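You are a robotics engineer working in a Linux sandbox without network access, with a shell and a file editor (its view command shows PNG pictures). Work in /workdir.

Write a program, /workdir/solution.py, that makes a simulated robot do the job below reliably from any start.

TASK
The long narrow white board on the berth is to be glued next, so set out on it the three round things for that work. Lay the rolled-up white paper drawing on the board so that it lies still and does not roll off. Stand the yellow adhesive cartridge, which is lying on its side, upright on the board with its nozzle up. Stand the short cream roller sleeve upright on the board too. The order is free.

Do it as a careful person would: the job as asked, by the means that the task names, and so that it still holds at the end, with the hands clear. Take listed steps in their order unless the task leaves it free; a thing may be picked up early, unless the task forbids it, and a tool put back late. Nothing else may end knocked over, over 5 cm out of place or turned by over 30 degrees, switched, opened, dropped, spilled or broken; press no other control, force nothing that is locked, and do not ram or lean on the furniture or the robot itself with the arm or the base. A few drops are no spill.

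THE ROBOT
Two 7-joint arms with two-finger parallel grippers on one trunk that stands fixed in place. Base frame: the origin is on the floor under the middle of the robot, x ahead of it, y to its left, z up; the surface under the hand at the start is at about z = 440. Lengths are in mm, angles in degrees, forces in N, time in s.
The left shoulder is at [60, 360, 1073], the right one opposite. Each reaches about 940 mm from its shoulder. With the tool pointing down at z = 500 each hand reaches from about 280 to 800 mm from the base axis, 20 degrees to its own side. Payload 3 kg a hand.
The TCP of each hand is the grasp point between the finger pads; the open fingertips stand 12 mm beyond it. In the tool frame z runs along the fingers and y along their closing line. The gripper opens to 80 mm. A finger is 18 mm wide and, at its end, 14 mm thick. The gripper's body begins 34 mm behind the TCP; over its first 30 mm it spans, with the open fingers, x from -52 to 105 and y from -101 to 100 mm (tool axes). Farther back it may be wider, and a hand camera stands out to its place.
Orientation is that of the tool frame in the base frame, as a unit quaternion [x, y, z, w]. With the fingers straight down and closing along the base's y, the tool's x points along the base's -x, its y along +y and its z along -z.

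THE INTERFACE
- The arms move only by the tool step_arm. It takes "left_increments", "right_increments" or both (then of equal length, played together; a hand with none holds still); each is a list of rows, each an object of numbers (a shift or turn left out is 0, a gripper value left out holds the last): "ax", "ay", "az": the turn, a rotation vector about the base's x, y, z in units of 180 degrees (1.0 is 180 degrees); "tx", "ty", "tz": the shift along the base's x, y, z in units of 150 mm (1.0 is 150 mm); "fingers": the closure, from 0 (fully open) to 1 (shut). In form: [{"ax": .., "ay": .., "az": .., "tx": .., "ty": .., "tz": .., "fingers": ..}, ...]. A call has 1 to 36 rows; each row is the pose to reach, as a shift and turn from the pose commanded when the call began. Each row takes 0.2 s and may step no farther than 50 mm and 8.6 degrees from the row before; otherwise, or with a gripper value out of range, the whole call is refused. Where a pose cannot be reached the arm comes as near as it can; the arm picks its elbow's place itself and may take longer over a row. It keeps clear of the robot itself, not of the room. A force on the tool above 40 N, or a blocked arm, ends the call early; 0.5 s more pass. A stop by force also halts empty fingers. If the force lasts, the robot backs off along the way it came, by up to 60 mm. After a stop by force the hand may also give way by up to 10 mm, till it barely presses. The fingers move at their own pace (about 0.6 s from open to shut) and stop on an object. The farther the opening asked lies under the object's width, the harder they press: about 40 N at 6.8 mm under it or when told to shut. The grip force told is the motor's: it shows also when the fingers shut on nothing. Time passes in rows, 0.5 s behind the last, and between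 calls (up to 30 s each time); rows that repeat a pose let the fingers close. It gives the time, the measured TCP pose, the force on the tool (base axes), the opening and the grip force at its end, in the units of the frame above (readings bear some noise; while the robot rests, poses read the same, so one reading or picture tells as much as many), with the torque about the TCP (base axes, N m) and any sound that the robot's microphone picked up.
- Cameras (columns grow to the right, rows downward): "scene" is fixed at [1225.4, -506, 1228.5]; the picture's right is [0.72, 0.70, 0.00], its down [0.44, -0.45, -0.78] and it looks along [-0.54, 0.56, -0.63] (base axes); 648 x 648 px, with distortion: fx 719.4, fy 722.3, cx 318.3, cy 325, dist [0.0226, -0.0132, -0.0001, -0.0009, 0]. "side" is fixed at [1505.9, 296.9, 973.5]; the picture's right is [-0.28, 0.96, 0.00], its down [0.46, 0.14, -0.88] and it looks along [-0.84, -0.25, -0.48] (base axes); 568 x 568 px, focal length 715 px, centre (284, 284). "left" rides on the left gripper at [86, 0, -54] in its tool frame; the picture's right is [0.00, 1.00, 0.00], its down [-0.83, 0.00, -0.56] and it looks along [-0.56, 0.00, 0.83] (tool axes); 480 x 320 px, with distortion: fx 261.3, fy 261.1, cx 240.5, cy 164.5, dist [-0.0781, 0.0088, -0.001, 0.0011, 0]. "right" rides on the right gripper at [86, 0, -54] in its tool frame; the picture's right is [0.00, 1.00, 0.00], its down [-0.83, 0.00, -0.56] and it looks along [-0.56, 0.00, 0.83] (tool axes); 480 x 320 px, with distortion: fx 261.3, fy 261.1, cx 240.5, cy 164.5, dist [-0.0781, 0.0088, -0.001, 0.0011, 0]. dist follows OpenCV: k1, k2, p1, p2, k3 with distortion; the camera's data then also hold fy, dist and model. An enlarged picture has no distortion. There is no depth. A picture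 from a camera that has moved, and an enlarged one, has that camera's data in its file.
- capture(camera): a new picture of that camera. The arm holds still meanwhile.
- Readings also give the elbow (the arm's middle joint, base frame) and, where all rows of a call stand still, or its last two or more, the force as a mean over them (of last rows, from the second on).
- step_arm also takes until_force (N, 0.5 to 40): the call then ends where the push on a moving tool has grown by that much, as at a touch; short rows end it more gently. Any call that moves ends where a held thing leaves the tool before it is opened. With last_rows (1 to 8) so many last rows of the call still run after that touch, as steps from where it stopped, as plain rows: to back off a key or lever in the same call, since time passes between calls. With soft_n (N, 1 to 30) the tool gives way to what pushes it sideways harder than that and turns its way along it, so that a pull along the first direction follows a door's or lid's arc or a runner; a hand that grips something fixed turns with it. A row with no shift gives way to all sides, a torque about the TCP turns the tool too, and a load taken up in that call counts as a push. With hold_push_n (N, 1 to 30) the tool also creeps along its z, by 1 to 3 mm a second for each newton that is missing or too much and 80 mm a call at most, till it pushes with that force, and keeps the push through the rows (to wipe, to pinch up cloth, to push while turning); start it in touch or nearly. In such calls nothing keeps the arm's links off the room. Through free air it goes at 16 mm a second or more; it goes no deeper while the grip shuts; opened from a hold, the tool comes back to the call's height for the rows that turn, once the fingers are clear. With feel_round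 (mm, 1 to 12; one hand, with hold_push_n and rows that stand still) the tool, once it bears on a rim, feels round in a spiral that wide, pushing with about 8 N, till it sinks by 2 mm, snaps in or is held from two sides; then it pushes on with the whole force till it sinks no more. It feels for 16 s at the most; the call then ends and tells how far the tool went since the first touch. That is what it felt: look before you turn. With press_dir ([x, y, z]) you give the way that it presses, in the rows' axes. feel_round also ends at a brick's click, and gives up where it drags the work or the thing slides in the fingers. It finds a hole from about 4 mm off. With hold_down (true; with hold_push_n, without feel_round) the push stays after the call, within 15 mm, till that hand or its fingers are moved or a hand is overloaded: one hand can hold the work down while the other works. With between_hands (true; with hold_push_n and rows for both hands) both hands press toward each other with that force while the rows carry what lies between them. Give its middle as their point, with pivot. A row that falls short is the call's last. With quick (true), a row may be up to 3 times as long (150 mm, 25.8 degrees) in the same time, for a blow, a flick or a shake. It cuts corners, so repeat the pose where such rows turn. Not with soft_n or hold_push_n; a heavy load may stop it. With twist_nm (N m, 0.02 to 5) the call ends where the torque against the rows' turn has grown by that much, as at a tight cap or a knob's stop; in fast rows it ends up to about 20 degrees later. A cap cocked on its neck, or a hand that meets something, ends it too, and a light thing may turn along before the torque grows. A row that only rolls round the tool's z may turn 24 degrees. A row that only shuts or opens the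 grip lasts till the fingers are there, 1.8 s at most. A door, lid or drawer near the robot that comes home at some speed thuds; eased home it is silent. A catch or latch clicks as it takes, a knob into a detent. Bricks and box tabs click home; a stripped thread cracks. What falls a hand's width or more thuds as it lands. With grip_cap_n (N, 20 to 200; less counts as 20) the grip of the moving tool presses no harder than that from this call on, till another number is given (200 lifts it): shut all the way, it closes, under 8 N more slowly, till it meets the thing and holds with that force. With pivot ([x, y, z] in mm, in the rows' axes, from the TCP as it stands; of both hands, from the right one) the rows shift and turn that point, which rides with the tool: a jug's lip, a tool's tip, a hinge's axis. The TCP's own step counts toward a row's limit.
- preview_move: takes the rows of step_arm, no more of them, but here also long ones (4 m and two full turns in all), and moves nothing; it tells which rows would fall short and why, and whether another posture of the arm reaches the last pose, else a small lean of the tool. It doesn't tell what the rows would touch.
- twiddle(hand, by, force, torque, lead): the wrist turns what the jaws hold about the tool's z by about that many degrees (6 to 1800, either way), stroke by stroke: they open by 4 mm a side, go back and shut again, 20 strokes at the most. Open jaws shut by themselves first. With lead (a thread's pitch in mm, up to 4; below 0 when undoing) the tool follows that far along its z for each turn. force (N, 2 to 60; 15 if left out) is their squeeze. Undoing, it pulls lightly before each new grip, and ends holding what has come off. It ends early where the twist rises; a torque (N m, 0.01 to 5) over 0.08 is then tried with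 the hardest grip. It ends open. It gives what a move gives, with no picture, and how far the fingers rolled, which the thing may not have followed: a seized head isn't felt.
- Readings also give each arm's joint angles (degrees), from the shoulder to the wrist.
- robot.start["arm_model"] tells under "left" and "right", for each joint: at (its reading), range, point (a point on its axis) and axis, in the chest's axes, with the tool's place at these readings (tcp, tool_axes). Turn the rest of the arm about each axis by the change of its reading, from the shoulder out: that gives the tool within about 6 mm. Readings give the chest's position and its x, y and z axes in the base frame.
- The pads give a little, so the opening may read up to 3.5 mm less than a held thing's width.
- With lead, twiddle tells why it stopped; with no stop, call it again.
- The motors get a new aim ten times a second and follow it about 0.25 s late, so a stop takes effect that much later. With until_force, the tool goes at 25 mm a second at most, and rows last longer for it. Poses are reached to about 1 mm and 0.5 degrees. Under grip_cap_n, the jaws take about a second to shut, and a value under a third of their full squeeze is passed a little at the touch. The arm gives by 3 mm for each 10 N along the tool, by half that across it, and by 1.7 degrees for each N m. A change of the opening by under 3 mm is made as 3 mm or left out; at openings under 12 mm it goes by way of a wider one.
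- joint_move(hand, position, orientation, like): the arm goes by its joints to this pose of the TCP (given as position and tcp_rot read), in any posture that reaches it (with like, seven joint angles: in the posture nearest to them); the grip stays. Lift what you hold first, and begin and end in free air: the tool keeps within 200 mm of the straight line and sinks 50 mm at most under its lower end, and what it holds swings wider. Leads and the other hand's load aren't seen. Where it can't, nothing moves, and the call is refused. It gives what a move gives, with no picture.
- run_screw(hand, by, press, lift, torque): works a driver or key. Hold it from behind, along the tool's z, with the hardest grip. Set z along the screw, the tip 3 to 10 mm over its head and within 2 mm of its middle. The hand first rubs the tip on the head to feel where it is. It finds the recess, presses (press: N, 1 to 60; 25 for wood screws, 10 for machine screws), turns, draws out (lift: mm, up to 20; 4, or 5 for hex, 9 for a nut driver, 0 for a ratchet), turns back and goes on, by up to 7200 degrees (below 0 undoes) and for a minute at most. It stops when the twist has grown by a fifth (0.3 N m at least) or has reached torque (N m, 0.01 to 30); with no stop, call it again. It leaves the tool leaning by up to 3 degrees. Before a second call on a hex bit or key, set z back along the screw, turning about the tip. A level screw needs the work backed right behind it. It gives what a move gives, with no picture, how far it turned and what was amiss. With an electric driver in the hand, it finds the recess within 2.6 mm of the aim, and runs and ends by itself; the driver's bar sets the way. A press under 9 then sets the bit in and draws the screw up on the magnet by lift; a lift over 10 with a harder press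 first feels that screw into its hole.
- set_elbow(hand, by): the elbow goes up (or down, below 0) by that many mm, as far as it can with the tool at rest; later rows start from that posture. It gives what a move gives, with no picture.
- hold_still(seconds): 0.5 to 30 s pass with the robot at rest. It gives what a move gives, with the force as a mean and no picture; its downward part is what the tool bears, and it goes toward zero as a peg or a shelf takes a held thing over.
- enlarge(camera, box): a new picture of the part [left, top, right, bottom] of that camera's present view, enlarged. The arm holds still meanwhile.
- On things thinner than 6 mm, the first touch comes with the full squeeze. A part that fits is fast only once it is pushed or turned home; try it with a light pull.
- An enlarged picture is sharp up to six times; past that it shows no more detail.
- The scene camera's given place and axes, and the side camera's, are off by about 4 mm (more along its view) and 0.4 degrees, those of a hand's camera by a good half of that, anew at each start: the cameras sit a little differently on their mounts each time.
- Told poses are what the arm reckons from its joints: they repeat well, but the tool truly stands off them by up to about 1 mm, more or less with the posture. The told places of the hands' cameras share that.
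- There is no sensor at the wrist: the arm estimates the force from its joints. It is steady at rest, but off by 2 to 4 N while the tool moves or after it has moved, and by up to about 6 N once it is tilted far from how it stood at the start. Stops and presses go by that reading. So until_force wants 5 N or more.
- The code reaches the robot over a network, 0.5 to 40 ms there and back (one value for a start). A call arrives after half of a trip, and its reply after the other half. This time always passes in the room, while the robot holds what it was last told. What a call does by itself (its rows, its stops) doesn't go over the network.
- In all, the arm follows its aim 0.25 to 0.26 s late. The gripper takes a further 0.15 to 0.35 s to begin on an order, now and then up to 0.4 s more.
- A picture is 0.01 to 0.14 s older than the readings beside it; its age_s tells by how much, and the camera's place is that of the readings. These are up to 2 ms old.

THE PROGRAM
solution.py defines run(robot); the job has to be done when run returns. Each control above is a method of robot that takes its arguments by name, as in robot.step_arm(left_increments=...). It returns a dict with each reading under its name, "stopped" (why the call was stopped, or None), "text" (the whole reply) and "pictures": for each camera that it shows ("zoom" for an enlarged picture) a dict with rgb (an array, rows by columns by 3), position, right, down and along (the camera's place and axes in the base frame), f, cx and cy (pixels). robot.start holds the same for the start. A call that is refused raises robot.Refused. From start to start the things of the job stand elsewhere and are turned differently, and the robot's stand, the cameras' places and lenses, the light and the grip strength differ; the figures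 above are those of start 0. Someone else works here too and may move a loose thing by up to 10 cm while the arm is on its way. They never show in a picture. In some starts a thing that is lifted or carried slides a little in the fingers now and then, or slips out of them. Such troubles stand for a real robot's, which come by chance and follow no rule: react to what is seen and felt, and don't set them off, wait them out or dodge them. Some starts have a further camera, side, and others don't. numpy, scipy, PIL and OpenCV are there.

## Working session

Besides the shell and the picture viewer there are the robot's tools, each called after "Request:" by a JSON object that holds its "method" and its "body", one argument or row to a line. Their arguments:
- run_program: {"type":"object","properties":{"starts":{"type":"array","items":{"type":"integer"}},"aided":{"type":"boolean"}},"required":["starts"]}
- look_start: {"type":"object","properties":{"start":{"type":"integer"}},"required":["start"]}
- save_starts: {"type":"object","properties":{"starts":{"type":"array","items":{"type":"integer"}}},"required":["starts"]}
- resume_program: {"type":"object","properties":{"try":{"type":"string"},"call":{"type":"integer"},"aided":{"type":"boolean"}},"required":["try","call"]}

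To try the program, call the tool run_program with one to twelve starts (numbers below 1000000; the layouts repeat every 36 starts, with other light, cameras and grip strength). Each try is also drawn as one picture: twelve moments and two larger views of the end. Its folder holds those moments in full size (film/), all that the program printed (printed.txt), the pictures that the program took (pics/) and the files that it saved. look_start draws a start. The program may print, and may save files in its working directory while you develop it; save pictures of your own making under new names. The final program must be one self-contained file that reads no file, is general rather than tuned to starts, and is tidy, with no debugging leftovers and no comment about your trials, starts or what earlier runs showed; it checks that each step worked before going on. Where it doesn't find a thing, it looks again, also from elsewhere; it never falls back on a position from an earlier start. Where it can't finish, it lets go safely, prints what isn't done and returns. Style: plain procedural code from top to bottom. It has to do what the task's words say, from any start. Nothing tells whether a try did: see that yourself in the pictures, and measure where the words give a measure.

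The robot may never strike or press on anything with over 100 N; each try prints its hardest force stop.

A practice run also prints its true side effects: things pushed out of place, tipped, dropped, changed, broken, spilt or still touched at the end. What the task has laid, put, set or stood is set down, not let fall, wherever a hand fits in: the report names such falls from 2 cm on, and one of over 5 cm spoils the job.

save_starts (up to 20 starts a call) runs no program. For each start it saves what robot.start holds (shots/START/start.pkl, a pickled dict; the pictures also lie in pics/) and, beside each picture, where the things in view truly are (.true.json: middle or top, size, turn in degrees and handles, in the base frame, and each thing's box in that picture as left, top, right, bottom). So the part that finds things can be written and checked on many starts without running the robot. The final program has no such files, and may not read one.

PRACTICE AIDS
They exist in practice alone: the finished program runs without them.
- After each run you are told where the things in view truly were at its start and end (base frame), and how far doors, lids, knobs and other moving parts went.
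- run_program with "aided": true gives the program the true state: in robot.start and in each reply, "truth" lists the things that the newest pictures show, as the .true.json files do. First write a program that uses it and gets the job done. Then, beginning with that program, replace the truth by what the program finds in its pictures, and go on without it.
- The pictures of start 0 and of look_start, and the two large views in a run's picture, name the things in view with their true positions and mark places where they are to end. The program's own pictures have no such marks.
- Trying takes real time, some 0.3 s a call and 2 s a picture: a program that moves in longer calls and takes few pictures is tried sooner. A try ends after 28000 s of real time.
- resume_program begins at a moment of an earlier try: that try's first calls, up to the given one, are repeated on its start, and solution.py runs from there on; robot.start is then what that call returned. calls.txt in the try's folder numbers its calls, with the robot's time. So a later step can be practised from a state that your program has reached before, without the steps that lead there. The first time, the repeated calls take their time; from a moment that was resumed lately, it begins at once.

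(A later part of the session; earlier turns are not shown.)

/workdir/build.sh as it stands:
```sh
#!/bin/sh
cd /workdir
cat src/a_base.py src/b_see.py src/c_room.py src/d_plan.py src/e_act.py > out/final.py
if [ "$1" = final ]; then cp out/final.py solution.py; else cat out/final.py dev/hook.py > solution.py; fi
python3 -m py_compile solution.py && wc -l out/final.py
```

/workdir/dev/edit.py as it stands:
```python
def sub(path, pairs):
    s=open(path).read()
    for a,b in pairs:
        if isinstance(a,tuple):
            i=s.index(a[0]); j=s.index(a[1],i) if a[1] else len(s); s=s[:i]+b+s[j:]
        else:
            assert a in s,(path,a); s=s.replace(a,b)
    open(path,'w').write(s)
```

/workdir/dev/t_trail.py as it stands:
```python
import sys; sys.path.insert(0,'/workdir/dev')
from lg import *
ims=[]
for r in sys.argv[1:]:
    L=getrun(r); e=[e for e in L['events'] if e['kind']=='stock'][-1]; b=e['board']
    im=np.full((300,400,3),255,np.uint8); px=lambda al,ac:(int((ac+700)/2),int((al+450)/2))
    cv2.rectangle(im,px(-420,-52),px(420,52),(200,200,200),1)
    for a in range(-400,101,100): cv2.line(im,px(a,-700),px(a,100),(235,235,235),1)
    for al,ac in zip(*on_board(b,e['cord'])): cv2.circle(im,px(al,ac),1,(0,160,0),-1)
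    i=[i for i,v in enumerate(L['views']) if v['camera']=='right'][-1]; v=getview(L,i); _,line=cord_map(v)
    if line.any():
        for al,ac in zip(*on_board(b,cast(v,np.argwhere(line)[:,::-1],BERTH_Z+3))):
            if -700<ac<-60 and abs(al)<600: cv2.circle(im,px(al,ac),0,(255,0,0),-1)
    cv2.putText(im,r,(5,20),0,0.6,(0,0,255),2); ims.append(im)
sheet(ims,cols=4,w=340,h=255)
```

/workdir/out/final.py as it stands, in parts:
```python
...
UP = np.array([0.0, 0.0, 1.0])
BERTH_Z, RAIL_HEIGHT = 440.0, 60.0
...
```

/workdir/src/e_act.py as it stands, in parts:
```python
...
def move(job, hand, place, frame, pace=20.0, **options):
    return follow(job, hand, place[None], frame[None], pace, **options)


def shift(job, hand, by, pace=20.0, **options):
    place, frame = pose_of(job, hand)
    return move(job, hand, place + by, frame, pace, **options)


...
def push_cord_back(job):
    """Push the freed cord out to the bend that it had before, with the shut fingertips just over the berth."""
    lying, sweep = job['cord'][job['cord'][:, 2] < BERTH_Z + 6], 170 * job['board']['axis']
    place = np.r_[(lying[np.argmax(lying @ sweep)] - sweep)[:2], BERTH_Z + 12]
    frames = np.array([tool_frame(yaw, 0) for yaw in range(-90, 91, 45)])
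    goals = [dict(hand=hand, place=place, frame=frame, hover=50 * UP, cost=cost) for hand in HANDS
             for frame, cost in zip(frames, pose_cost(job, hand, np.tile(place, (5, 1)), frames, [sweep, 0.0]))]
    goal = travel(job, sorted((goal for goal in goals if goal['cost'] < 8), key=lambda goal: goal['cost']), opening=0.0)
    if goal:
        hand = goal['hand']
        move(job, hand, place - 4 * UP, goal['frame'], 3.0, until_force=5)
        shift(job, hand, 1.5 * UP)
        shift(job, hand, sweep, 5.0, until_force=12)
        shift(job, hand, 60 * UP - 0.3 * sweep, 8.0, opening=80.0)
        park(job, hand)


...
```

```bash
cd /workdir; ./build.sh; cat src/d_plan.py
```

```text
1528 out/final.py
# ---------------------------------------------------------------- planning
# A hold is where a thing's centre and axis lie in the tool frame.

SPOTS = np.arange(-386.0, 387.0, 10.0)           # places along the board
LANES = dict(roll=23.0, sleeve=-27.0, cartridge=12.0)      # staggered across it, toward the side they come from
RETREAT = 70.0                                   # how far the open hand draws back
LIFT = 40.0                                      # height at which carrying begins and ends


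def strain(arm, joints, error):
    margin = np.minimum(joints - arm['range'][:, 0], arm['range'][:, 1] - joints).min(axis=-1)
    return 1.5 * lack(margin, np.radians(10)) + 0.5 * joints[:, 2] ** 2 + np.minimum(error / 3, 5) ** 2


def settle(arm, joints, places, frames):
    _, tool, _, axes = forward(arm, joints)
    joints[:, 6] += dot(turn_between(tool, frames), axes[:, 6])
    for _ in range(14):
        joints, error = joint_step(arm, joints, places, frames)
        joints[:, :6] = np.clip(joints[:, :6], *arm['range'][:6].T)
    middle = arm['range'][6].mean()
    joints[:, 6] = middle + (joints[:, 6] - middle + np.pi) % (2 * np.pi) - np.pi
    return joints, strain(arm, joints, error)


def reach(arm, joints, places, frames):
    """Joint angles for poses and their strain, found from the given angles or else with the wrist aimed first."""
    found, cost = settle(arm, joints + np.zeros((len(places), 7)), places, frames)
    stuck = np.nonzero(cost > 0.2)[0]
    if len(stuck):
        aimed, aims = (joints + np.zeros((len(places), 7)))[stuck], frames[stuck, :, 2]
        forearm, hinge = np.swapaxes(forward(arm, aimed)[3][:, 4:6], 0, 1)
        wanted = np.cross(forearm, aims)
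        aimed[:, 4] += np.arctan2(dot(np.cross(hinge, wanted), forearm), dot(hinge, wanted))
        aimed[:, 4] = (aimed[:, 4] + np.pi) % (2 * np.pi) - np.pi
        aimed[:, 5] = np.arccos(np.clip(dot(forearm, aims), -1, 1))
        aimed, other = settle(arm, aimed, places[stuck], frames[stuck])
        better = other + 0.1 < cost[stuck]
        found[stuck[better]], cost[stuck[better]] = aimed[better], other[better] + 0.1
    return found, cost


def arm_cost(job, hand, joints):
    centres, radii = arm_balls(job['arms'][hand], joints)
    return crowding(job, hand, centres, radii) + 4 * lack((ground_gap(job['board'], centres) - radii).min(axis=-1), 30)


def pose_cost(job, hand, places, frames, shifts, name=None):
    """Cost of tool poses at a thing, together with the poses at these shifts from them."""
    balls = np.vstack([PALM_BALLS, finger_balls(open_for(name))])
    leeway = np.where(np.arange(len(balls)) < len(PALM_BALLS), 0.0, 9.0) - balls[:, 3]
    cost, joints = np.zeros(len(places)), np.tile(joints_of(job, hand), (len(places), 1))
    for shift in shifts:
        live = cost < 6
        centres = place_balls(balls, (places + shift)[live], frames[live])
        cost[live] = np.maximum(cost[live], crowding(job, hand, centres, balls[:, 3], name)
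                                + 30 * lack((ground_gap(job['board'], centres) + leeway).min(axis=-1), 12))
    cost[cost >= 6] = np.inf
    for shift in shifts[::max(len(shifts) - 1, 1)]:
        live = cost < 8
        if live.any():
            joints[live], strained = reach(job['arms'][hand], joints[live], (places + shift)[live], frames[live])
            cost[live] += 0.7 * (strained + arm_cost(job, hand, joints[live]))
    return cost


def open_for(name):
    return 80.0 if name is None else 2 * SHAPES[name]['radius'] + 22


def thing_balls(name, centres, axes):
    radius, half = SHAPES[name]['radius'], SHAPES[name]['half']
    stations = np.linspace(0.7 * radius - half, half - 0.7 * radius, int(1.6 * half / radius) + 1)
    return centres[..., None, :] + stations[:, None] * axes[..., None, :], np.full(len(stations), radius + 1)


def possible_holds(name):
    """Centres, axes and costs of the holds that leave the palm clear of the thing."""
    offsets = dict(roll=np.arange(-80, 81, 20), sleeve=[-30, 0, 30], cartridge=[-5, 5, 15, 25])[name]
    angle, offset = (part.ravel() for part in np.meshgrid(np.radians(np.arange(0, 360, 10)), offsets))
    axes = np.stack([np.sin(angle), 0 * angle, np.cos(angle)], axis=1)
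    centres = 2 * UP - offset[:, None] * axes
    gaps = thing_gap(dict(name=name, centre=centres[:, None], axis=axes[:, None]), PALM_BALLS[:, :3]) - PALM_BALLS[:, 3]
    cost = dict(roll=0.7 * (offset / 100) ** 2 + 2 * axes[:, 2] ** 2,
                sleeve=0.5 * (1 + np.sign(offset) * axes[:, 2]) + 0.3 * axes[:, 0] ** 2,
                cartridge=(offset / 35) ** 2 + 4 * axes[:, 2] ** 2 + 0.4 * (axes[:, 0] < 0))[name]
    good = (gaps.min(axis=1) > 7) & (cost < 1.2)
    return centres[good], axes[good], cost[good]


def axis_frames(axes, sideways):
    sideways = unit(sideways - dot(sideways, axes)[..., None] * axes)
    axes = axes + 0 * sideways
    return np.stack([np.cross(sideways, axes), sideways, axes], axis=-1)


def tool_frames(hold_axes, axis, standing):
    """For each hold, the sensible tool frames all round a thing's axis: hold numbers and frames."""
    first = np.array([1.0, 0.0, 0.0]) if standing else unit(np.cross(UP, axis))
    spins = np.radians(np.arange(0, 360, 10))[:, None]
    around = axis_frames(axis, np.cos(spins) * first + np.sin(spins) * np.cross(axis, first))
    frames = around @ np.swapaxes(axis_frames(hold_axes, np.array([0.0, 1.0, 0.0])), 1, 2)[:, None]
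    sensible = (frames[..., 2, 2] < (0.35 if standing else -0.6)) & (np.abs(frames[..., 2, 1]) < 0.4)
    return np.nonzero(sensible)[0], frames[sensible]


def pickings(job, hand, name, holds):
    """The ways to take a thing where it is: hold numbers, places, frames and costs."""
    pose = job['things'][name]
    index, frames = tool_frames(holds[1], pose['axis'], pose['standing'])
    places = pose['centre'] - np.einsum('nij,nj->ni', frames, holds[0][index])
    back = -frames[:, :, 2]
    cost = pose_cost(job, hand, places, frames, [130 * back, LIFT * UP, 60 * back, 0.0], name)
    return index, places, frames, cost + holds[2][index] + 0.4 * (1 - back[:, 2]) + frames[:, 2, 1] ** 2


def goal_centres(job, name, spots):
    shape = SHAPES[name]
    height = shape['half'] if shape['stands'] else shape['radius']
    lane = job['side'] * LANES[name] * np.cross(UP, job['board']['axis'])
    return job['board']['centre'] + np.multiply.outer(spots, job['board']['axis']) + lane + height * UP


def placings(job, hand, name, holds):
    """The ways to set a held thing on the board: hold and spot numbers, axes, places, frames and costs.

    Nothing goes under the cord, and what can topple stays well short of it.
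    """
    shape, along, goals = SHAPES[name], job['board']['axis'], goal_centres(job, name, SPOTS)
    to_cord = np.minimum.accumulate(grid_gap(job['cord grid'], goals * [1, 1, 0] + (BOARD_Z + 80) * UP))
    spot_cost = np.max([crowding(job, hand, *thing_balls(name, goals + rise * UP, UP if shape['stands'] else along), name)
                        for rise in range(0, 151, 25)], axis=0)
    spot_cost += 5 * lack(to_cord, 200) if shape['stands'] else 0.6 * (to_cord < 45)
    near = np.nonzero((np.linalg.norm(goals - job['arms'][hand]['point'][1], axis=1) < 1000) & (spot_cost < 4)
                      & (np.abs(SPOTS) + footprint(name) < BOARD_LENGTH / 2 - 8))[0]
    ways = []
    for axis in [UP] if shape['stands'] else [along, -along]:
        index, frames = tool_frames(holds[1], axis, shape['stands'])
        spot, which = (part.ravel() for part in np.meshgrid(near, np.arange(len(index))))
        ways.append((index[which], spot, np.tile(axis, (len(spot), 1)), frames[which]))
    index, spot, axes, frames = (np.concatenate(part) for part in zip(*ways))
    places = goals[spot] - np.einsum('nij,nj->ni', frames, holds[0][index])
    cost = pose_cost(job, hand, places, frames, [-RETREAT * frames[:, :, 2], LIFT * UP, 0.0], name)
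    return index, spot, axes, places, frames, cost + spot_cost[spot] + 2 * frames[:, 2, 1] ** 2


def footprint(name):
    return SHAPES[name]['radius' if SHAPES[name]['stands'] else 'half']


def spacing_costs(job, name):
    """For each spot of a thing: the least cost of fitting the other two on the board as well."""
    total, grids = 0.0, {}
    for axis, other in enumerate(SHAPES):
        form = [-1 if i == axis else 1 for i in range(3)]
        if other != name and is_set_out(job, other):
            spots, cost = np.array([on_board(job['board'], job['things'][other]['centre'])[0]]), np.zeros(1)
        else:
            spots, cost = SPOTS, np.minimum(job['prospects'].get(other, 0 * SPOTS), 20) * (other != name)
            cost = cost + lack(BOARD_LENGTH / 2 - np.abs(SPOTS) - footprint(other), 25)
        total, grids[other] = total + cost.reshape(form), spots.reshape(form)
    for one, other, least, wanted in (('roll', 'sleeve', 60, 115), ('roll', 'cartridge', 128, 168),
                                      ('sleeve', 'cartridge', 25, 72)):        # distances of their middles along it
        total = total + 8 * np.minimum(lack(np.abs(grids[one] - grids[other]) - least, wanted - least), 3)
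    return total.min(axis=tuple(axis for axis, other in enumerate(SHAPES) if other != name))


def weigh_up(job, name):
    """For each hand: its pickings, and the cost of each hold at each spot. It also notes the thing's prospects."""
    holds, choices, prospect = possible_holds(name), {}, np.full(len(SPOTS), np.inf)
    for hand in HANDS:
        index, places, frames, cost = pickings(job, hand, name, holds)
        for place, frame in job['failed grasps']:
            cost += 2 * ((np.linalg.norm(places - place, axis=1) < 25) & (dot(frames[:, :, 0], frame[:, 0]) > 0.8))
        easiest = np.argsort(cost)
        easiest = easiest[np.sort(np.unique(index[easiest], return_index=True)[1])][:30]
        easiest = easiest[cost[easiest] < min(cost.min(), prospect.min(), 6) + 2]
        table = np.full((len(holds[0]), len(SPOTS)), np.inf)
        if len(easiest):
            which, spot, *_, turned, effort = placings(job, hand, name, [part[index[easiest]] for part in holds])
            if len(which):
                effort += 0.15 * np.linalg.norm(turn_between(frames[easiest][which], turned), axis=1)
                np.minimum.at(table, (index[easiest][which], spot), effort)
            prospect = np.minimum(prospect, (cost[easiest, None] + table[index[easiest]]).min(axis=0))
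        choices[hand] = index, places, frames, cost, table
    job['prospects'][name] = prospect
    return holds, choices


def unlike_best(job, hand, frames, cost):
    """Numbers and costs of up to three good poses that differ in turn; less turning from now is better."""
    chosen = []
    if len(cost):
        cost = cost + 0.08 * np.linalg.norm(turn_between(pose_of(job, hand)[1], frames), axis=1)
    while len(chosen) < 3 and cost.min(initial=np.inf) < 10:
        best = np.argmin(cost)
        chosen.append((best, cost[best]))
        cost[np.linalg.norm(turn_between(frames[best], frames), axis=1) < 0.5] = np.inf
    return chosen


def choose_grasps(job, name):
    """A few goals, the best first, for taking a thing so that it can also be set out."""
    holds, choices = weigh_up(job, name)
    spacing, goals = spacing_costs(job, name), []
    for hand, (index, places, frames, cost, table) in choices.items():
        later = (table + spacing - spacing.min()).min(axis=1)
        goals += [dict(hand=hand, place=places[i], frame=frames[i], hover=-130 * frames[i, :, 2], cost=total,
                       hemmed_in=cost[i] > 3.5, hold=dict(name=name, centre=holds[0][index[i]], axis=holds[1][index[i]]))
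                  for i, total in unlike_best(job, hand, frames, cost + later[index])]
    return sorted(goals, key=lambda goal: goal['cost'])


def choose_placings(job, hand):
    """A few goals, the best first, for setting out what the hand holds."""
    hold, name = job['held'], job['held']['name']
    _, spot, axes, places, frames, cost = placings(job, hand, name, (hold['centre'][None], hold['axis'][None]))
    spacing = spacing_costs(job, name)
    return [dict(hand=hand, place=places[i], frame=frames[i], hover=LIFT * UP, cost=total,
                 axis=axes[i], centre=goal_centres(job, name, SPOTS[spot[i]]))
            for i, total in unlike_best(job, hand, frames, cost + (spacing - spacing.min())[spot])]


def aligned(hold, centre, axis, frame):
    """The tool pose nearest to a frame at which a hold lies at this centre and along this axis."""
    frame = Rotation.align_vectors([axis], [frame @ hold['axis']])[0].as_matrix() @ frame
    return centre - frame @ hold['centre'], frame


def plan_route(job, goal):
    """Places, frames and cost of a way in three legs to a goal's hover, from where the arm can reach the goal."""
    hand, hold, place, frame = goal['hand'], job['held'], goal['place'] + goal['hover'], goal['frame']
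    arm, joints, (start_place, start_frame) = job['arms'][hand], joints_of(job, hand), pose_of(job, hand)
    end_joints = reach(arm, joints, place[None], frame[None])[0][0]
    balls = np.vstack([PALM_BALLS, finger_balls(opening_of(job, hand))])
    if hold:
        middles, radii = thing_balls(hold['name'], hold['centre'], hold['axis'])
        balls = np.vstack([balls, np.c_[middles, radii + 0.08 * np.linalg.norm(middles, axis=1)]])      # it may droop
    shares = np.linspace(0, 1, 90)[:, None]
    swing = forward(arm, joints + shares * (end_joints - joints))[1]
    swing = turn(shares * turn_between(swing[-1], frame) + (1 - shares) * turn_between(swing[0], start_frame)) @ swing
    span = np.linalg.norm(place - start_place) + 100 * np.abs(end_joints - joints).max()
    steps = int(np.clip(span / 80, 3, 8))
    weights = np.array([np.interp(np.arange(4 * steps + 1), [0, steps, 3 * steps, 4 * steps], one) for one in np.eye(4)]).T

    def course(rows):
        """A row holds the two corners, as shifts from the straight line, and the share of the turn made at each."""
        corners = np.tile(np.c_[start_place + np.outer([0, 0.25, 0.75, 1], place - start_place), [0, 0.25, 0.75, 1]],
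                          (len(rows), 1, 1))
        corners[:, 1:3] += rows.reshape(-1, 2, 4)
        points = weights @ corners
        return points[..., :3], swing[np.round(np.clip(points[..., 3], 0, 1) * (len(swing) - 1)).astype(int)]

    def cost(rows):
        places, frames = course(rows)
        tracked, strained = [np.tile(joints, (len(rows), 1))], 0.0
        for step_place, step_frame in [*zip(np.swapaxes(places, 0, 1), np.swapaxes(frames, 0, 1)),
                                       (place - goal['hover'] / 2, frame), (goal['place'], frame)][1:]:
            moved = tracked[-1]
            for _ in range(3):
                moved, error = joint_step(arm, moved, step_place, step_frame)
                moved = np.clip(moved, *arm['range'].T)
            tracked.append(moved)
            strained = np.maximum(strained, 0.4 * strain(arm, moved, error / 3))
        centres = place_balls(balls, places, frames)
        low = (ground_gap(job['board'], centres) - balls[:, 3]).min(axis=-1)
        tight = (crowding(job, hand, centres, balls[:, 3]) + 4 * lack(low, 32)
                 + arm_cost(job, hand, np.stack(tracked[:-2], axis=1).reshape(-1, 7)).reshape(len(rows), -1))
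        tight = np.maximum(tight - tight[:, [0, -1]] @ weights[:, [0, -1]].T ** 2, 0)      # the ends are as they are
        length = np.linalg.norm(np.diff(places, axis=1), axis=2).sum(axis=1)
        height = low.mean(axis=1) / 400 if hold else 0.1 * lack(low, 150).mean(axis=1)
        return (tight.max(axis=1) + 2 * tight.mean(axis=1) + strained + length / 1500 + height
                + 0.1 * np.abs(rows[:, 3::4]).sum(axis=1))

    size = min(0.3 * span + 15, 130)
    row, value = minimise(cost, [0, 0, 0.3 * size, 0] * 2, [size, size, size, 0.2] * 2, rounds=9, count=112)
    places, frames = course(row[None])
    return places[0], frames[0], value
```

Request:
{"method": "run_program", "body": {
  "starts": [216,184,188,267,233,203]
}}

```text
start 216: the program ran to its end; ended at 234 s after 95 calls; force stops 1, the hardest at 40 N; side effects: none; picture: runs/033_start216/film.png
truly, at the start (base frame, mm): roller sleeve middle [666.0, -151.0, 490.0], turned 59.0 degrees; lining board middle [650.0, 186.0, 473.0], turned -86.0 degrees; rolled joinery drawing middle [505.0, -195.0, 468.0], turned 145.0 degrees; bonding adhesive cartridge middle [488.0, 20.0, 463.0], turned -108.0 degrees; work light cord middle [580.0, 75.0, 798.0]; lining board middle [670.0, 198.0, 451.0], turned -88.0 degrees; oak wedge middle [560.0, 390.0, 454.0], turned -103.0 degrees; dust cloth middle [750.0, -501.0, 441.0], its own corners [[616.0, -297.0, 441.0], [578.0, -658.0, 441.0], [876.0, -698.0, 441.0], [913.0, -337.0, 442.0]], 100% lying open; brass tee middle [483.0, 389.0, 459.0], turned -95.0 degrees; work light plug middle [350.0, -450.0, 482.0], turned 0.0 degrees; parts crate middle [430.0, 445.0, 502.0], turned -87.0 degrees; brass hinge middle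 [560.0, 505.0, 447.0], turned -79.0 degrees; oak wedge middle [390.0, 390.0, 454.0], turned -99.0 degrees; door catch middle [475.0, 505.0, 455.0], turned -99.0 degrees; bronze union middle [590.0, 555.0, 469.0], turned -90.0 degrees
truly, at the end (base frame, mm): roller sleeve middle [324.0, 188.0, 534.0], turned 60.0 degrees; lining board middle [650.0, 186.0, 473.0], turned -86.0 degrees; rolled joinery drawing middle [428.0, 146.0, 500.0], turned 4.0 degrees; bonding adhesive cartridge middle [271.0, 134.0, 600.0], turned -155.0 degrees; work light cord middle [565.0, 91.0, 797.0]

start 184: the program ran to its end; ended at 254 s after 112 calls; force stops 0; side effects: none; picture: runs/033_start184/film.png
truly, at the start (base frame, mm): roller sleeve middle [679.0, -179.0, 490.0], turned -157.0 degrees; lining board middle [650.0, 136.0, 473.0], turned -86.0 degrees; rolled joinery drawing middle [422.0, -393.0, 466.0], turned 162.0 degrees; bonding adhesive cartridge middle [488.0, -30.0, 463.0], turned -108.0 degrees; work light cord middle [593.0, 31.0, 802.0]; lining board middle [670.0, 148.0, 451.0], turned -88.0 degrees; oak wedge middle [560.0, 340.0, 454.0], turned -103.0 degrees; parts crate middle [430.0, 395.0, 502.0], turned -87.0 degrees; brass hinge middle [560.0, 455.0, 447.0], turned -79.0 degrees; bronze union middle [590.0, 505.0, 469.0], turned -90.0 degrees; door catch middle [475.0, 455.0, 455.0], turned -99.0 degrees; work light plug middle [350.0, -500.0, 482.0], turned 0.0 degrees; deck cleat middle [390.0, 455.0, 460.0], turned -87.0 degrees; small clamp middle [298.0, -64.0, 449.0], turned -80.0 degrees
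truly, at the end (base frame, mm): roller sleeve middle [321.0, 141.0, 534.0], turned -157.0 degrees; lining board middle [650.0, 136.0, 473.0], turned -86.0 degrees; rolled joinery drawing middle [427.0, 96.0, 500.0], turned 4.0 degrees; bonding adhesive cartridge middle [267.0, 94.0, 600.0], turned -125.0 degrees; work light cord middle [565.0, 37.0, 797.0]

start 188: the program ran to its end; ended at 220 s after 103 calls; force stops 0; side effects: none; picture: runs/033_start188/film.png
truly, at the start (base frame, mm): roller sleeve middle [713.0, -182.0, 490.0], turned 92.0 degrees; lining board middle [700.0, 136.0, 473.0], turned -86.0 degrees; rolled joinery drawing middle [511.0, -390.0, 467.0], turned 161.0 degrees; bonding adhesive cartridge middle [538.0, -30.0, 463.0], turned -108.0 degrees; work light cord middle [618.0, 34.0, 797.0]; lining board middle [720.0, 148.0, 451.0], turned -87.0 degrees; oak wedge middle [610.0, 340.0, 454.0], turned -103.0 degrees; brass tee middle [533.0, 339.0, 459.0], turned -95.0 degrees; parts crate middle [480.0, 395.0, 502.0], turned -87.0 degrees; brass hinge middle [610.0, 455.0, 447.0], turned -79.0 degrees; door catch middle [525.0, 455.0, 455.0], turned -99.0 degrees; bronze union middle [640.0, 505.0, 469.0], turned -90.0 degrees; deck cleat middle [440.0, 455.0, 460.0], turned -87.0 degrees; work light plug middle [400.0, -500.0, 482.0], turned 0.0 degrees; small clamp middle [348.0, -64.0, 449.0], turned -80.0 degrees
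truly, at the end (base frame, mm): roller sleeve middle [373.0, 140.0, 534.0], turned 92.0 degrees; lining board middle [700.0, 136.0, 473.0], turned -86.0 degrees; rolled joinery drawing middle [464.0, 96.0, 500.0], turned 4.0 degrees; bonding adhesive cartridge middle [315.0, 93.0, 600.0], turned 153.0 degrees; work light cord middle [613.0, 44.0, 799.0]

start 267: the program ran to its end; ended at 272 s after 123 calls; force stops 0; side effects: none; picture: runs/033_start267/film.png
truly, at the start (base frame, mm): roller sleeve middle [744.0, -185.0, 490.0], turned -97.0 degrees; lining board middle [700.0, 86.0, 473.0], turned -86.0 degrees; rolled joinery drawing middle [570.0, -249.0, 466.0], turned 174.0 degrees; bonding adhesive cartridge middle [538.0, -80.0, 463.0], turned -108.0 degrees; brass tee middle [533.0, 289.0, 459.0], turned -95.0 degrees; oak wedge middle [610.0, 290.0, 454.0], turned -103.0 degrees; work light cord middle [605.0, -30.0, 796.0]; parts crate middle [480.0, 345.0, 502.0], turned -87.0 degrees; brass hinge middle [610.0, 405.0, 447.0], turned -79.0 degrees; door catch middle [525.0, 405.0, 455.0], turned -99.0 degrees; lining board middle [720.0, 98.0, 451.0], turned -88.0 degrees; bronze union middle [640.0, 455.0, 469.0], turned -90.0 degrees; deck cleat middle [440.0, 405.0, 460.0], turned -87.0 degrees; small clamp middle [348.0, -114.0, 449.0], turned -80.0 degrees; brass hinge middle [355.0, 405.0, 447.0], turned -102.0 degrees; bronze union middle [308.0, 457.0, 469.0], turned -90.0 degrees
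truly, at the end (base frame, mm): roller sleeve middle [375.0, 90.0, 534.0], turned -99.0 degrees; lining board middle [700.0, 86.0, 473.0], turned -86.0 degrees; rolled joinery drawing middle [488.0, 47.0, 500.0], turned -176.0 degrees; bonding adhesive cartridge middle [317.0, 40.0, 600.0], turned 164.0 degrees; work light cord middle [594.0, -11.0, 795.0]

start 233: the program ran to its end; ended at 258 s after 101 calls; force stops 0; side effects: none; picture: runs/033_start233/film.png
truly, at the start (base frame, mm): roller sleeve middle [677.0, 59.0, 490.0], turned 26.0 degrees; lining board middle [650.0, 186.0, 473.0], turned -86.0 degrees; rolled joinery drawing middle [505.0, -133.0, 472.0], turned 32.0 degrees; bonding adhesive cartridge middle [488.0, 20.0, 463.0], turned -108.0 degrees; work light cord middle [567.0, 105.0, 799.0]; oak wedge middle [560.0, 390.0, 454.0], turned -103.0 degrees; brass tee middle [483.0, 389.0, 459.0], turned -95.0 degrees; parts crate middle [430.0, 445.0, 502.0], turned -87.0 degrees; lining board middle [670.0, 198.0, 451.0], turned -87.0 degrees; brass hinge middle [560.0, 505.0, 447.0], turned -79.0 degrees; bronze union middle [590.0, 555.0, 469.0], turned -90.0 degrees; door catch middle [475.0, 505.0, 455.0], turned -99.0 degrees; oak wedge middle [390.0, 390.0, 454.0], turned -99.0 degrees; work light plug middle [350.0, -450.0, 482.0], turned 0.0 degrees; deck cleat middle [390.0, 505.0, 460.0], turned -87.0 degrees; small clamp middle [298.0, -14.0, 449.0], turned -80.0 degrees
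truly, at the end (base frame, mm): roller sleeve middle [320.0, 194.0, 534.0], turned 87.0 degrees; lining board middle [650.0, 186.0, 473.0], turned -86.0 degrees; rolled joinery drawing middle [426.0, 149.0, 500.0], turned 4.0 degrees; bonding adhesive cartridge middle [265.0, 147.0, 600.0], turned -153.0 degrees; work light cord middle [535.0, 92.0, 793.0]

start 203: the program ran to its end; ended at 233 s after 97 calls; force stops 1, the hardest at 40 N; side effects: none; picture: runs/033_start203/film.png
truly, at the start (base frame, mm): roller sleeve middle [696.0, -215.0, 490.0], turned -176.0 degrees; lining board middle [650.0, 186.0, 473.0], turned -86.0 degrees; rolled joinery drawing middle [463.0, -276.0, 468.0], turned -175.0 degrees; bonding adhesive cartridge middle [488.0, 20.0, 463.0], turned -108.0 degrees; work light cord middle [587.0, 71.0, 800.0]; lining board middle [670.0, 198.0, 451.0], turned -87.0 degrees; oak wedge middle [560.0, 390.0, 454.0], turned -103.0 degrees; parts crate middle [430.0, 445.0, 502.0], turned -87.0 degrees; brass hinge middle [560.0, 505.0, 447.0], turned -79.0 degrees; bronze union middle [590.0, 555.0, 469.0], turned -90.0 degrees; door catch middle [475.0, 505.0, 455.0], turned -99.0 degrees; deck cleat middle [390.0, 505.0, 460.0], turned -87.0 degrees
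truly, at the end (base frame, mm): roller sleeve middle [319.0, 190.0, 534.0], turned -176.0 degrees; lining board middle [650.0, 186.0, 473.0], turned -86.0 degrees; rolled joinery drawing middle [432.0, 147.0, 500.0], turned -176.0 degrees; bonding adhesive cartridge middle [263.0, 146.0, 600.0], turned -165.0 degrees; work light cord middle [562.0, 74.0, 797.0]
```

```bash
cd /workdir; cat dev/pl.sh; for s in 216 203; do grep -n -i "stop" runs/033_start$s/printed.txt | head -20; done; python3 dev/t_trail.py 033_start216 033_start184 033_start188 033_start267 033_start233 033_start203
```

```text
#!/bin/bash
# compact log: pl.sh RUN T0 T1
grep -v '^ *$' /workdir/runs/$1/printed.txt | awk -F'[][|]' -v a=$2 -v b=$3 '($2>=a && $2<=b) || $0 !~ /^\[/' | sed -E 's/\|[0-9]+\]/]/; s/, /,/g; s/ q \[[^]]*\]//; s/-0\.0([],])/0\1/g; s/([[,])0\.0([],])/\10\2/g; s/stopped in row ([0-9]+) \((left|right) hand\)/STOP\1/; s/the force on the tool chang.*/force/; s/  +/ /g; s/locate (....)[a-z]* \[([0-9]+)[0-9,]*\] [a-z]*/loc \1 v\2 /' | cut -c1-${4:-150}
41:[82|239]  send r 16 [323, 187, 566] z [0.0, 0.0, -1.0] e14 q [65, 68, -1, 94, 2, 18, 63] w 21.3 g 18 F [-1, -1, -2] stopped in row 12 (right hand): the force on the tool changed by as much as was asked; the
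66:[129|335]  send l 12 [268, 139, 615] z [-0.5, 0.9, -0.1] e14 q [41, 78, 11, 88, -18, 104, 6] w 47.1 g 44 F [-2, 0, -4] stopped in row 8 (left hand): the force on the tool changed by as much as was asked; the c
91:[188|546]  send r 14 [455, 147, 499] z [-0.0, -0.0, -1.0] e11 q [65, 86, -14, 70, 32, 28, 31] w 30.0 g 20 F [-2, -1, -1] stopped in row 11 (right hand): the force on the tool changed by as much as was asked; the
102:[214|605]  send r 18 [463, -64, 453] z [-0.0, 0.0, -1.0] e5 q [53, 83, -8, 93, 60, 10, 83] w 0.0 g 1 F [-1, 0, -3] stopped in row 18 (right hand): the force on the tool passed its limit at 40 N (the readin
43:[84|214]  send r 16 [321, 190, 567] z [-0.0, -0.0, -1.0] e15 q [62, 68, 2, 94, -6, 18, 69] w 21.6 g 18 F [1, -1, 1] stopped in row 11 (right hand): the force on the tool changed by as much as was asked; the
67:[129|305]  send l 11 [265, 145, 614] z [-0.5, 0.9, -0.0] e14 q [46, 79, 6, 87, -13, 105, 3] w 46.2 g 42 F [-2, -2, -6] stopped in row 8 (left hand): the force on the tool changed by as much as was asked; the c
93:[186|492]  send r 13 [454, 149, 501] z [-0.0, -0.0, -1.0] e13 q [42, 85, 11, 71, -25, 26, 62] w 30.2 g 19 F [1, 0, 0] stopped in row 10 (right hand): the force on the tool changed by as much as was asked; the
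104:[213|553]  send r 19 [460, -98, 452] z [0.0, 0.0, -1.0] e4 q [28, 80, 0, 100, -35, -1, -28] w 0.0 g 0 F [2, -2, 0] stopped in row 19 (right hand): the force on the tool passed its limit at 40 N (the readin
```

View /workdir/out/a.png

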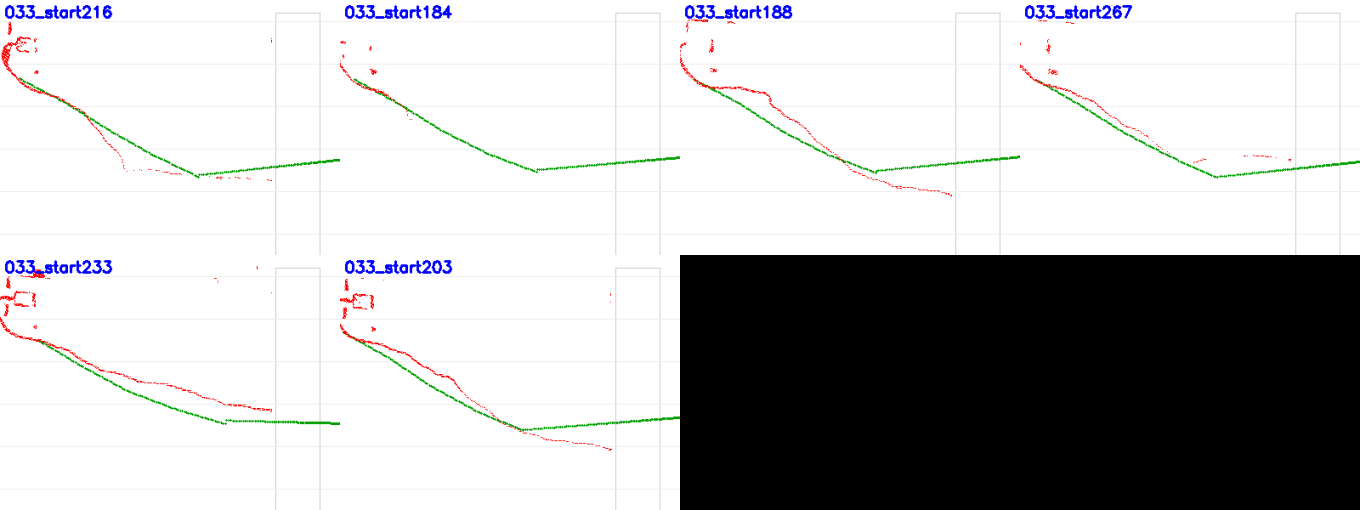

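```bash
cd /workdir; for s in 216 203; do grep -n "^\[" runs/033_start$s/printed.txt | tail -14 | cut -c1-420; echo; done; for s in 184 188 267 233; do grep "^\[" runs/033_start$s/printed.txt | grep "w 0.0" | cut -c1-200; echo; done
```

```text
98:[194|571]  route r [420, -140, 950] cost 0.43 top 950
99:[204|585]  send r 16 [420, -140, 950] z [-0.2, -0.0, -1.0] e1 q [63, -6, -33, 143, 3, 54, 28] w 54.3 g 0 F [-1, 1, -2] 
100:[204|588]  route r [463, -63, 502] cost 0.37 top 950
101:[210|597]  send r 16 [463, -64, 502] z [0.0, 0.0, -1.0] e1 q [53, 74, -8, 101, 61, 9, 81] w 0.0 g 22 F [-1, -1, -2] 
102:[214|605]  send r 18 [463, -64, 453] z [-0.0, 0.0, -1.0] e5 q [53, 83, -8, 93, 60, 10, 83] w 0.0 g 1 F [-1, 0, -3] stopped in row 18 (right hand): the force on the tool passed its limit at 40 N (the readin
103:[215|607]  send r 1 [464, -63, 455] z [0.0, 0.0, -1.0] e1 q [53, 82, -8, 93, 60, 9, 82] w 0.0 g 0 F [-1, 0, -2] 
104:[219|616]  send r 18 [550, -57, 454] z [-0.0, 0.0, -1.0] e0 q [52, 89, -17, 78, 52, 22, 91] w 0.0 g 0 F [0, 1, -3] 
105:[223|631]  send r 17 [633, -52, 454] z [-0.0, -0.0, -1.0] e1 q [42, 99, -20, 53, 37, 33, 103] w 0.0 g 0 F [0, -1, -2] 
106:[226|642]  send r 10 [582, -55, 514] z [0.0, 0.0, -1.0] e1 q [47, 80, -15, 84, 42, 22, 95] w 80.2 g 0 F [-1, -2, -3] 
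107:[226|644]  route r [420, -140, 950] cost 0.33 top 950
108:[232|655]  send r 20 [420, -141, 950] z [-0.2, 0.0, -1.0] e1 q [41, -6, -12, 143, 6, 53, 25] w 80.2 g 0 F [-1, 0, -2] 
109:[234|666] locate roll [37, 38, 39, 40] roll_ [428, 142, 501] ax[1.0, 0.09, -0.01] m0.66 
110:[234|667] locate sleeve [37, 38, 39, 40] sleeve^ [324, 184, 534] ax[0.0, 0.0, 1.0] m0.86 
111:[234|667] locate cartridge [37, 38, 39, 40] cartridge^ [272, 133, 600] ax[0.0, 0.0, 1.0] m0.74 

100:[193|517]  route r [420, -140, 950] cost 0.38 top 950
101:[202|531]  send r 16 [419, -140, 950] z [-0.2, -0.0, -1.0] e1 q [2, -6, 27, 143, 11, 53, 22] w 54.2 g 0 F [2, 2, -1] 
102:[202|534]  route r [459, -98, 502] cost 0.35 top 950
103:[208|544]  send r 16 [459, -98, 503] z [-0.0, -0.0, -1.0] e1 q [28, 72, 0, 109, -36, 0, -27] w 0.0 g 21 F [1, 0, 2] 
104:[213|553]  send r 19 [460, -98, 452] z [0.0, 0.0, -1.0] e4 q [28, 80, 0, 100, -35, -1, -28] w 0.0 g 0 F [2, -2, 0] stopped in row 19 (right hand): the force on the tool passed its limit at 40 N (the readin
105:[214|554]  send r 1 [460, -98, 454] z [0.0, 0.0, -1.0] e0 q [28, 80, 0, 100, -35, -1, -28] w 0.0 g 0 F [2, -1, 0] 
106:[218|562]  send r 18 [547, -93, 454] z [0.0, 0.0, -1.0] e1 q [18, 85, 7, 85, -34, 12, -38] w 0.0 g 0 F [1, 0, 2] 
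107:[222|576]  send r 17 [630, -87, 454] z [0.0, 0.0, -1.0] e1 q [14, 94, 13, 62, -30, 27, -50] w 0.0 g 0 F [1, -1, 2] 
108:[224|586]  send r 10 [579, -91, 514] z [0.0, 0.0, -1.0] e0 q [15, 76, 10, 90, -34, 17, -40] w 79.7 g 0 F [0, 1, 0] 
109:[224|588]  route r [420, -140, 950] cost 0.33 top 950
110:[231|599]  send r 20 [420, -140, 949] z [-0.2, 0.0, -1.0] e1 q [14, -6, 16, 143, 9, 53, 23] w 79.7 g 0 F [2, -2, 1] 
111:[233|611] locate roll [37, 38, 39, 40] roll_ [433, 144, 500] ax[-1.0, -0.05, -0.0] m0.68 
112:[233|612] locate sleeve [37, 38, 39, 40] sleeve^ [316, 188, 534] ax[0.0, 0.0, 1.0] m0.75 
113:[233|613] locate cartridge [37, 38, 39, 40] cartridge^ [260, 146, 600] ax[0.0, 0.0, 1.0] m0.70 

[230|618]  send r 15 [450, -117, 502] z [0.0, -0.0, -1.0] e1 q [27, 71, -3, 111, -42, -3, -21] w 0.0 g 10 F [-2, 1, 1] 
[235|624]  send r 19 [451, -117, 453] z [0.0, -0.0, -1.0] e5 q [27, 80, -2, 102, -41, -3, -22] w 0.0 g 10 F [-2, 2, 0] stopped in row 19 (right hand): the force on the tool changed by as much as was a
[235|627]  send r 1 [451, -117, 454] z [0.0, -0.0, -1.0] e1 q [27, 80, -2, 102, -41, -3, -22] w 0.0 g 10 F [-2, 2, 0] 
[240|633]  send r 18 [538, -111, 453] z [0.0, -0.0, -1.0] e1 q [16, 84, 7, 88, -40, 11, -34] w 0.0 g 10 F [-2, 0, 0] 
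[244|641]  send r 17 [622, -105, 454] z [0.0, -0.0, -1.0] e1 q [11, 92, 14, 68, -35, 24, -46] w 0.0 g 9 F [-2, 2, 1] 


[248|686]  send r 16 [515, -169, 502] z [-0.0, -0.0, -1.0] e1 q [21, 72, 0, 108, -14, 0, -55] w 0.0 g 2 F [1, -2, 1] 
[252|693]  send r 18 [515, -168, 452] z [0.0, 0.0, -1.0] e4 q [20, 81, 0, 99, -14, 0, -55] w 0.0 g 2 F [1, -1, 1] stopped in row 18 (right hand): the force on the tool changed by as much as was asked;
[253|693]  send r 1 [515, -168, 454] z [0.0, 0.0, -1.0] e0 q [21, 80, 0, 100, -14, 0, -55] w 0.0 g 3 F [1, 0, 0] 
[257|702]  send r 18 [602, -162, 453] z [0.0, 0.0, -1.0] e1 q [15, 86, 3, 81, -15, 14, -60] w 0.0 g 2 F [0, -1, 1] 
[261|715]  send r 17 [683, -157, 454] z [0.0, 0.0, -1.0] e1 q [13, 98, 7, 52, -13, 31, -66] w 0.0 g 2 F [0, -1, 0] 

[233|727]  send l 19 [438, 3, 503] z [-0.0, 0.0, -1.0] e1 q [40, 73, 1, 103, -13, 4, -36] w 0.0 g 33 F [0, 0, 0] 
[237|735]  send l 19 [440, 2, 452] z [0.0, -0.0, -1.0] e4 q [40, 82, 1, 94, -13, 4, -36] w 0.0 g 33 F [0, 0, 0] stopped in row 19 (left hand): the force on the tool changed by as much as was asked; th
[239|738]  send l 1 [438, 2, 454] z [0.0, -0.0, -1.0] e2 q [40, 82, 1, 95, -14, 4, -36] w 0.0 g 34 F [0, -1, -1] 
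[243|747]  send l 18 [526, 9, 453] z [0.0, -0.0, -1.0] e1 q [32, 86, 4, 80, -15, 14, -44] w 0.0 g 33 F [-2, 0, 0] 
[247|761]  send l 17 [606, 14, 454] z [0.0, -0.0, -1.0] e1 q [27, 95, 6, 57, -14, 28, -51] w 0.0 g 33 F [-1, 0, 1] 
```

```bash
cd /workdir; dev/pl.sh 033_start188 120 260 170 | head -70
```

```text
[122] send r 13 [524,-29,466] z [0.1,0.2,-1.0] e0 w 68.5 g 0 F [0,1,1] 
[123] send r 3 [524,-29,466] z [0.1,0.2,-1.0] e0 w 46.5 g 42 F [0,1,0] 
[125] send r 6 [524,-29,505] z [0.1,0.2,-1.0] e1 w 46.5 g 42 F [0,1,-5] 
[125] hold [26] m0.69 [-14.5,0,2.8] ang 90.3
[125] placings [(1.65,-386,[0.2,1.0,0],[0,0.0,1.0]),(1.92,-386,[-0.3,0.9,0],[0,0,1.0])]
[125] route r [315,93,655] cost 0.70 top 737
[132] send r 19 [420,65,718] z [-0.5,0.3,-0.8] e1 w 46.5 g 42 F [1,1,-3] 
[136] send r 18 [315,92,654] z [0.2,1.0,0] e1 w 46.5 g 42 F [1,2,-2] 
[136] hold [27] m0.68 [-14.8,0,2.6] ang 91.4
[138] send r 4 [314,95,629] z [0.2,1.0,0] e1 w 46.5 g 42 F [0,3,-1] 
[140] send r 12 [315,94,614] z [0.2,1.0,0] e14 w 46.5 g 42 F [0,3,-1] STOP9: force
[140] hold [30] m0.67 [-14.9,0,2.5] ang 91.3
[142] send r 3 [314,94,614] z [0.2,1.0,0] e0 w 52.4 g 0 F [0,3,3] 
[144] send r 3 [314,94,614] z [0.2,1.0,0] e0 w 69.5 g 0 F [0,3,3] 
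[145] send r 6 [302,25,617] z [0.2,1.0,0] e1 w 69.5 g 0 F [0,3,3] 
[147] loc roll v31 _ [511,-389,472] ax[-0.94,0.31,-0.16] m0.60 
[147] loc slee v31 ^ [372,140,534] ax[0,0.0,1.0] m0.78 
[147] loc cart v31 ^ [314,91,600] ax[0,0.0,1.0] m0.76 
[147] route r [420,-140,950] cost 0.31 top 950
[158] send r 20 [420,-140,949] z [-0.2,0,-1.0] e1 w 69.5 g 0 F [-1,1,0] 
[158] grasps roll [('r',5.09,[40,0,2],[0.1,-0.2,-1.0],[0.9,-0.3,0.2]),('r',5.43,[-20,0,-1],[-0.1,-0.2,-1.0],[-0.9,0.3,0])]
[158] route r [461,-348,594] cost 0.30 top 949
[166] send r 24 [462,-348,595] z [0.1,-0.2,-1.0] e1 w 54.5 g 0 F [-1,0,-1] 
[166] loc roll v35 _ [510,-390,458] ax[-0.94,0.35,-0.02] m0.68 
[168] send r 7 [475,-366,518] z [0,-0.2,-1.0] e1 w 54.5 g 0 F [0,0,0] 
[168] loc roll v36 _ [509,-391,465] ax[-0.95,0.32,-0.08] m0.62 
[172] send r 14 [471,-378,463] z [0,-0.2,-1.0] e1 w 54.5 g 0 F [1,-1,0] 
[174] send r 3 [471,-378,463] z [0,-0.2,-1.0] e0 w 30.4 g 20 F [0,-1,0] 
[182] send r 24 [553,-333,559] z [-0.2,0.5,-0.9] e1 w 30.4 g 19 F [-2,1,0] 
[187] send r 23 [732,-143,584] z [0,0.5,-0.9] e0 w 30.4 g 21 F [0,1,0] 
[188] shed True [552,-405,468] [0.45,0.89,0]
[188] placings [(4.27,-226,[0,0,-1.0],[-1.0,-0.1,0]),(6.32,-216,[0,0.2,-1.0],[1.0,0.1,0])]
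[188] route r [515,99,542] cost 0.46 top 585
[195] send r 20 [515,99,541] z [0,0,-1.0] e1 w 30.4 g 22 F [0,0,1] 
[197] send r 3 [516,99,521] z [0,0,-1.0] e1 w 30.4 g 22 F [0,0,0] 
[199] send r 14 [516,100,510] z [0,0.0,-1.0] e23 w 30.4 g 22 F [0,1,1] STOP7: force
[200] send r 10 [516,100,509] z [0,0.0,-1.0] e21 w 30.4 g 22 F [0,1,0] STOP4: force
[202] send r 3 [515,100,509] z [0,0,-1.0] e1 w 37.3 g 0 F [0,1,0] 
[203] send r 3 [515,100,509] z [0,0,-1.0] e0 w 54.3 g 0 F [0,1,0] 
[205] send r 6 [516,100,579] z [0,0,-1.0] e1 w 54.3 g 0 F [-1,1,0] 
[207] loc roll v39 _ [463,97,502] ax[1.0,0.05,-0.02] m0.58 
[207] loc slee v39 ^ [371,137,534] ax[0,0.0,1.0] m0.60 
[207] loc cart v39 ^ [314,91,600] ax[0,0.0,1.0] m0.80 
[207] route r [420,-140,950] cost 0.31 top 950
[218] send r 15 [420,-140,950] z [-0.2,0,-1.0] e0 w 54.3 g 0 F [0,0,0] 
[220] loc roll v43 _ [461,95,503] ax[1.0,0.09,-0.03] m0.63 
[220] loc slee v43 ^ [371,138,534] ax[0,0.0,1.0] m0.75 
[220] loc cart v43 ^ [314,93,600] ax[0,0.0,1.0] m0.74 
All three are set out.
```

View /workdir/runs/033_start188/film.png

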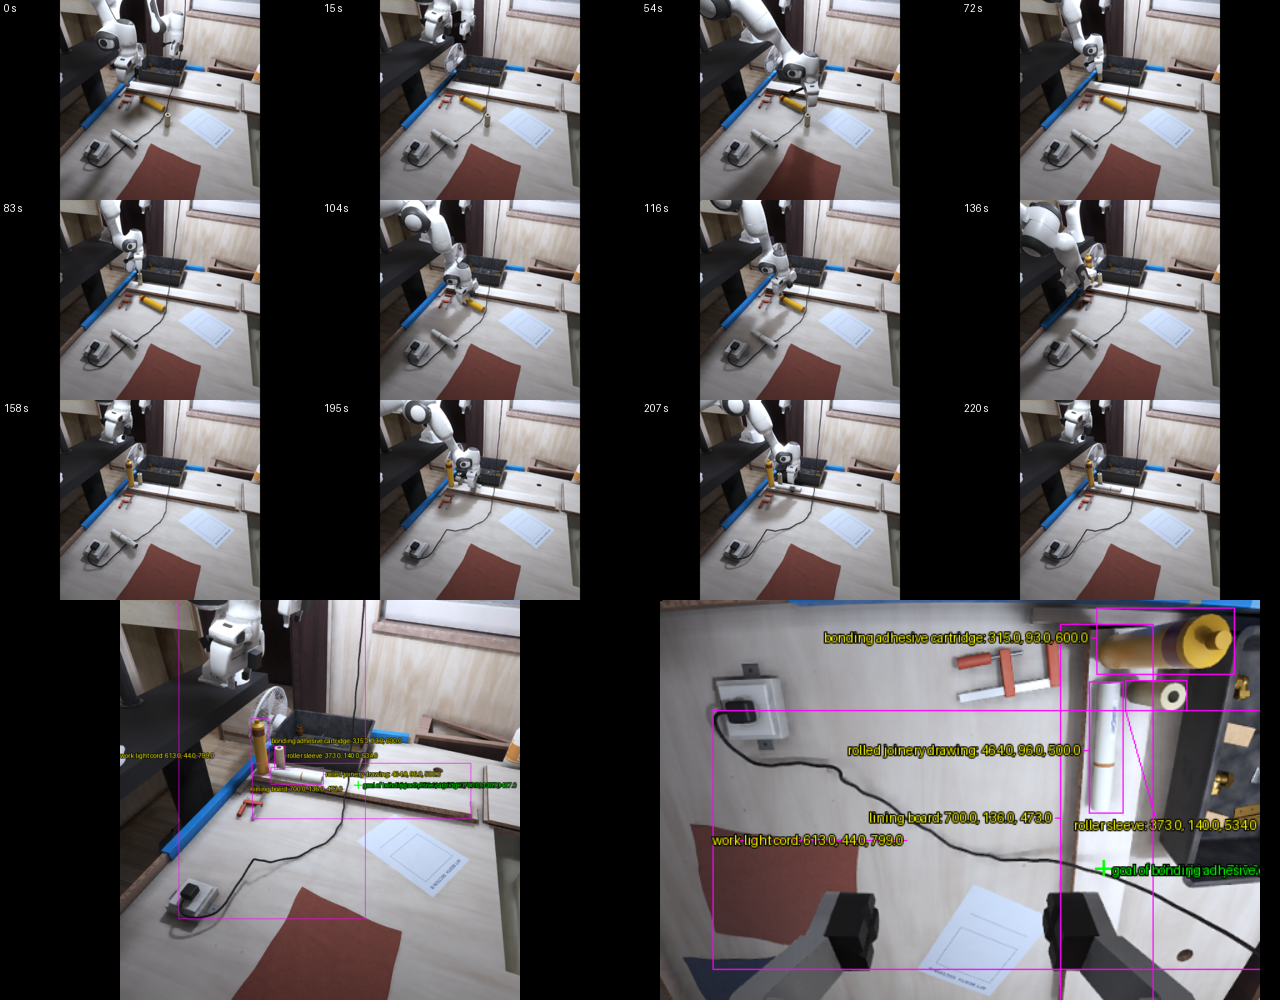

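```bash
cd /workdir; cat > /tmp/e.py <<'E'
import sys; sys.path.insert(0,'dev')
from edit import sub
sub('src/e_act.py',[
("""    place = np.r_[(lying[np.argmax(lying @ sweep)] - sweep)[:2], BERTH_Z + 12]""","""    place = np.r_[(lying[np.argmax(lying @ sweep)] - sweep)[:2], BERTH_Z + 14.5]"""),
("""        move(job, hand, place - 4 * UP, goal['frame'], 3.0, until_force=5)
        shift(job, hand, 1.5 * UP)
        shift(job, hand, sweep, 5.0, until_force=12)
""","""        if move(job, hand, place, goal['frame'], 3.0, until_force=5):
            shift(job, hand, sweep, 5.0, until_force=12)
"""),
])
E
python3 /tmp/e.py; ./build.sh
```

```text
1527 out/final.py
```

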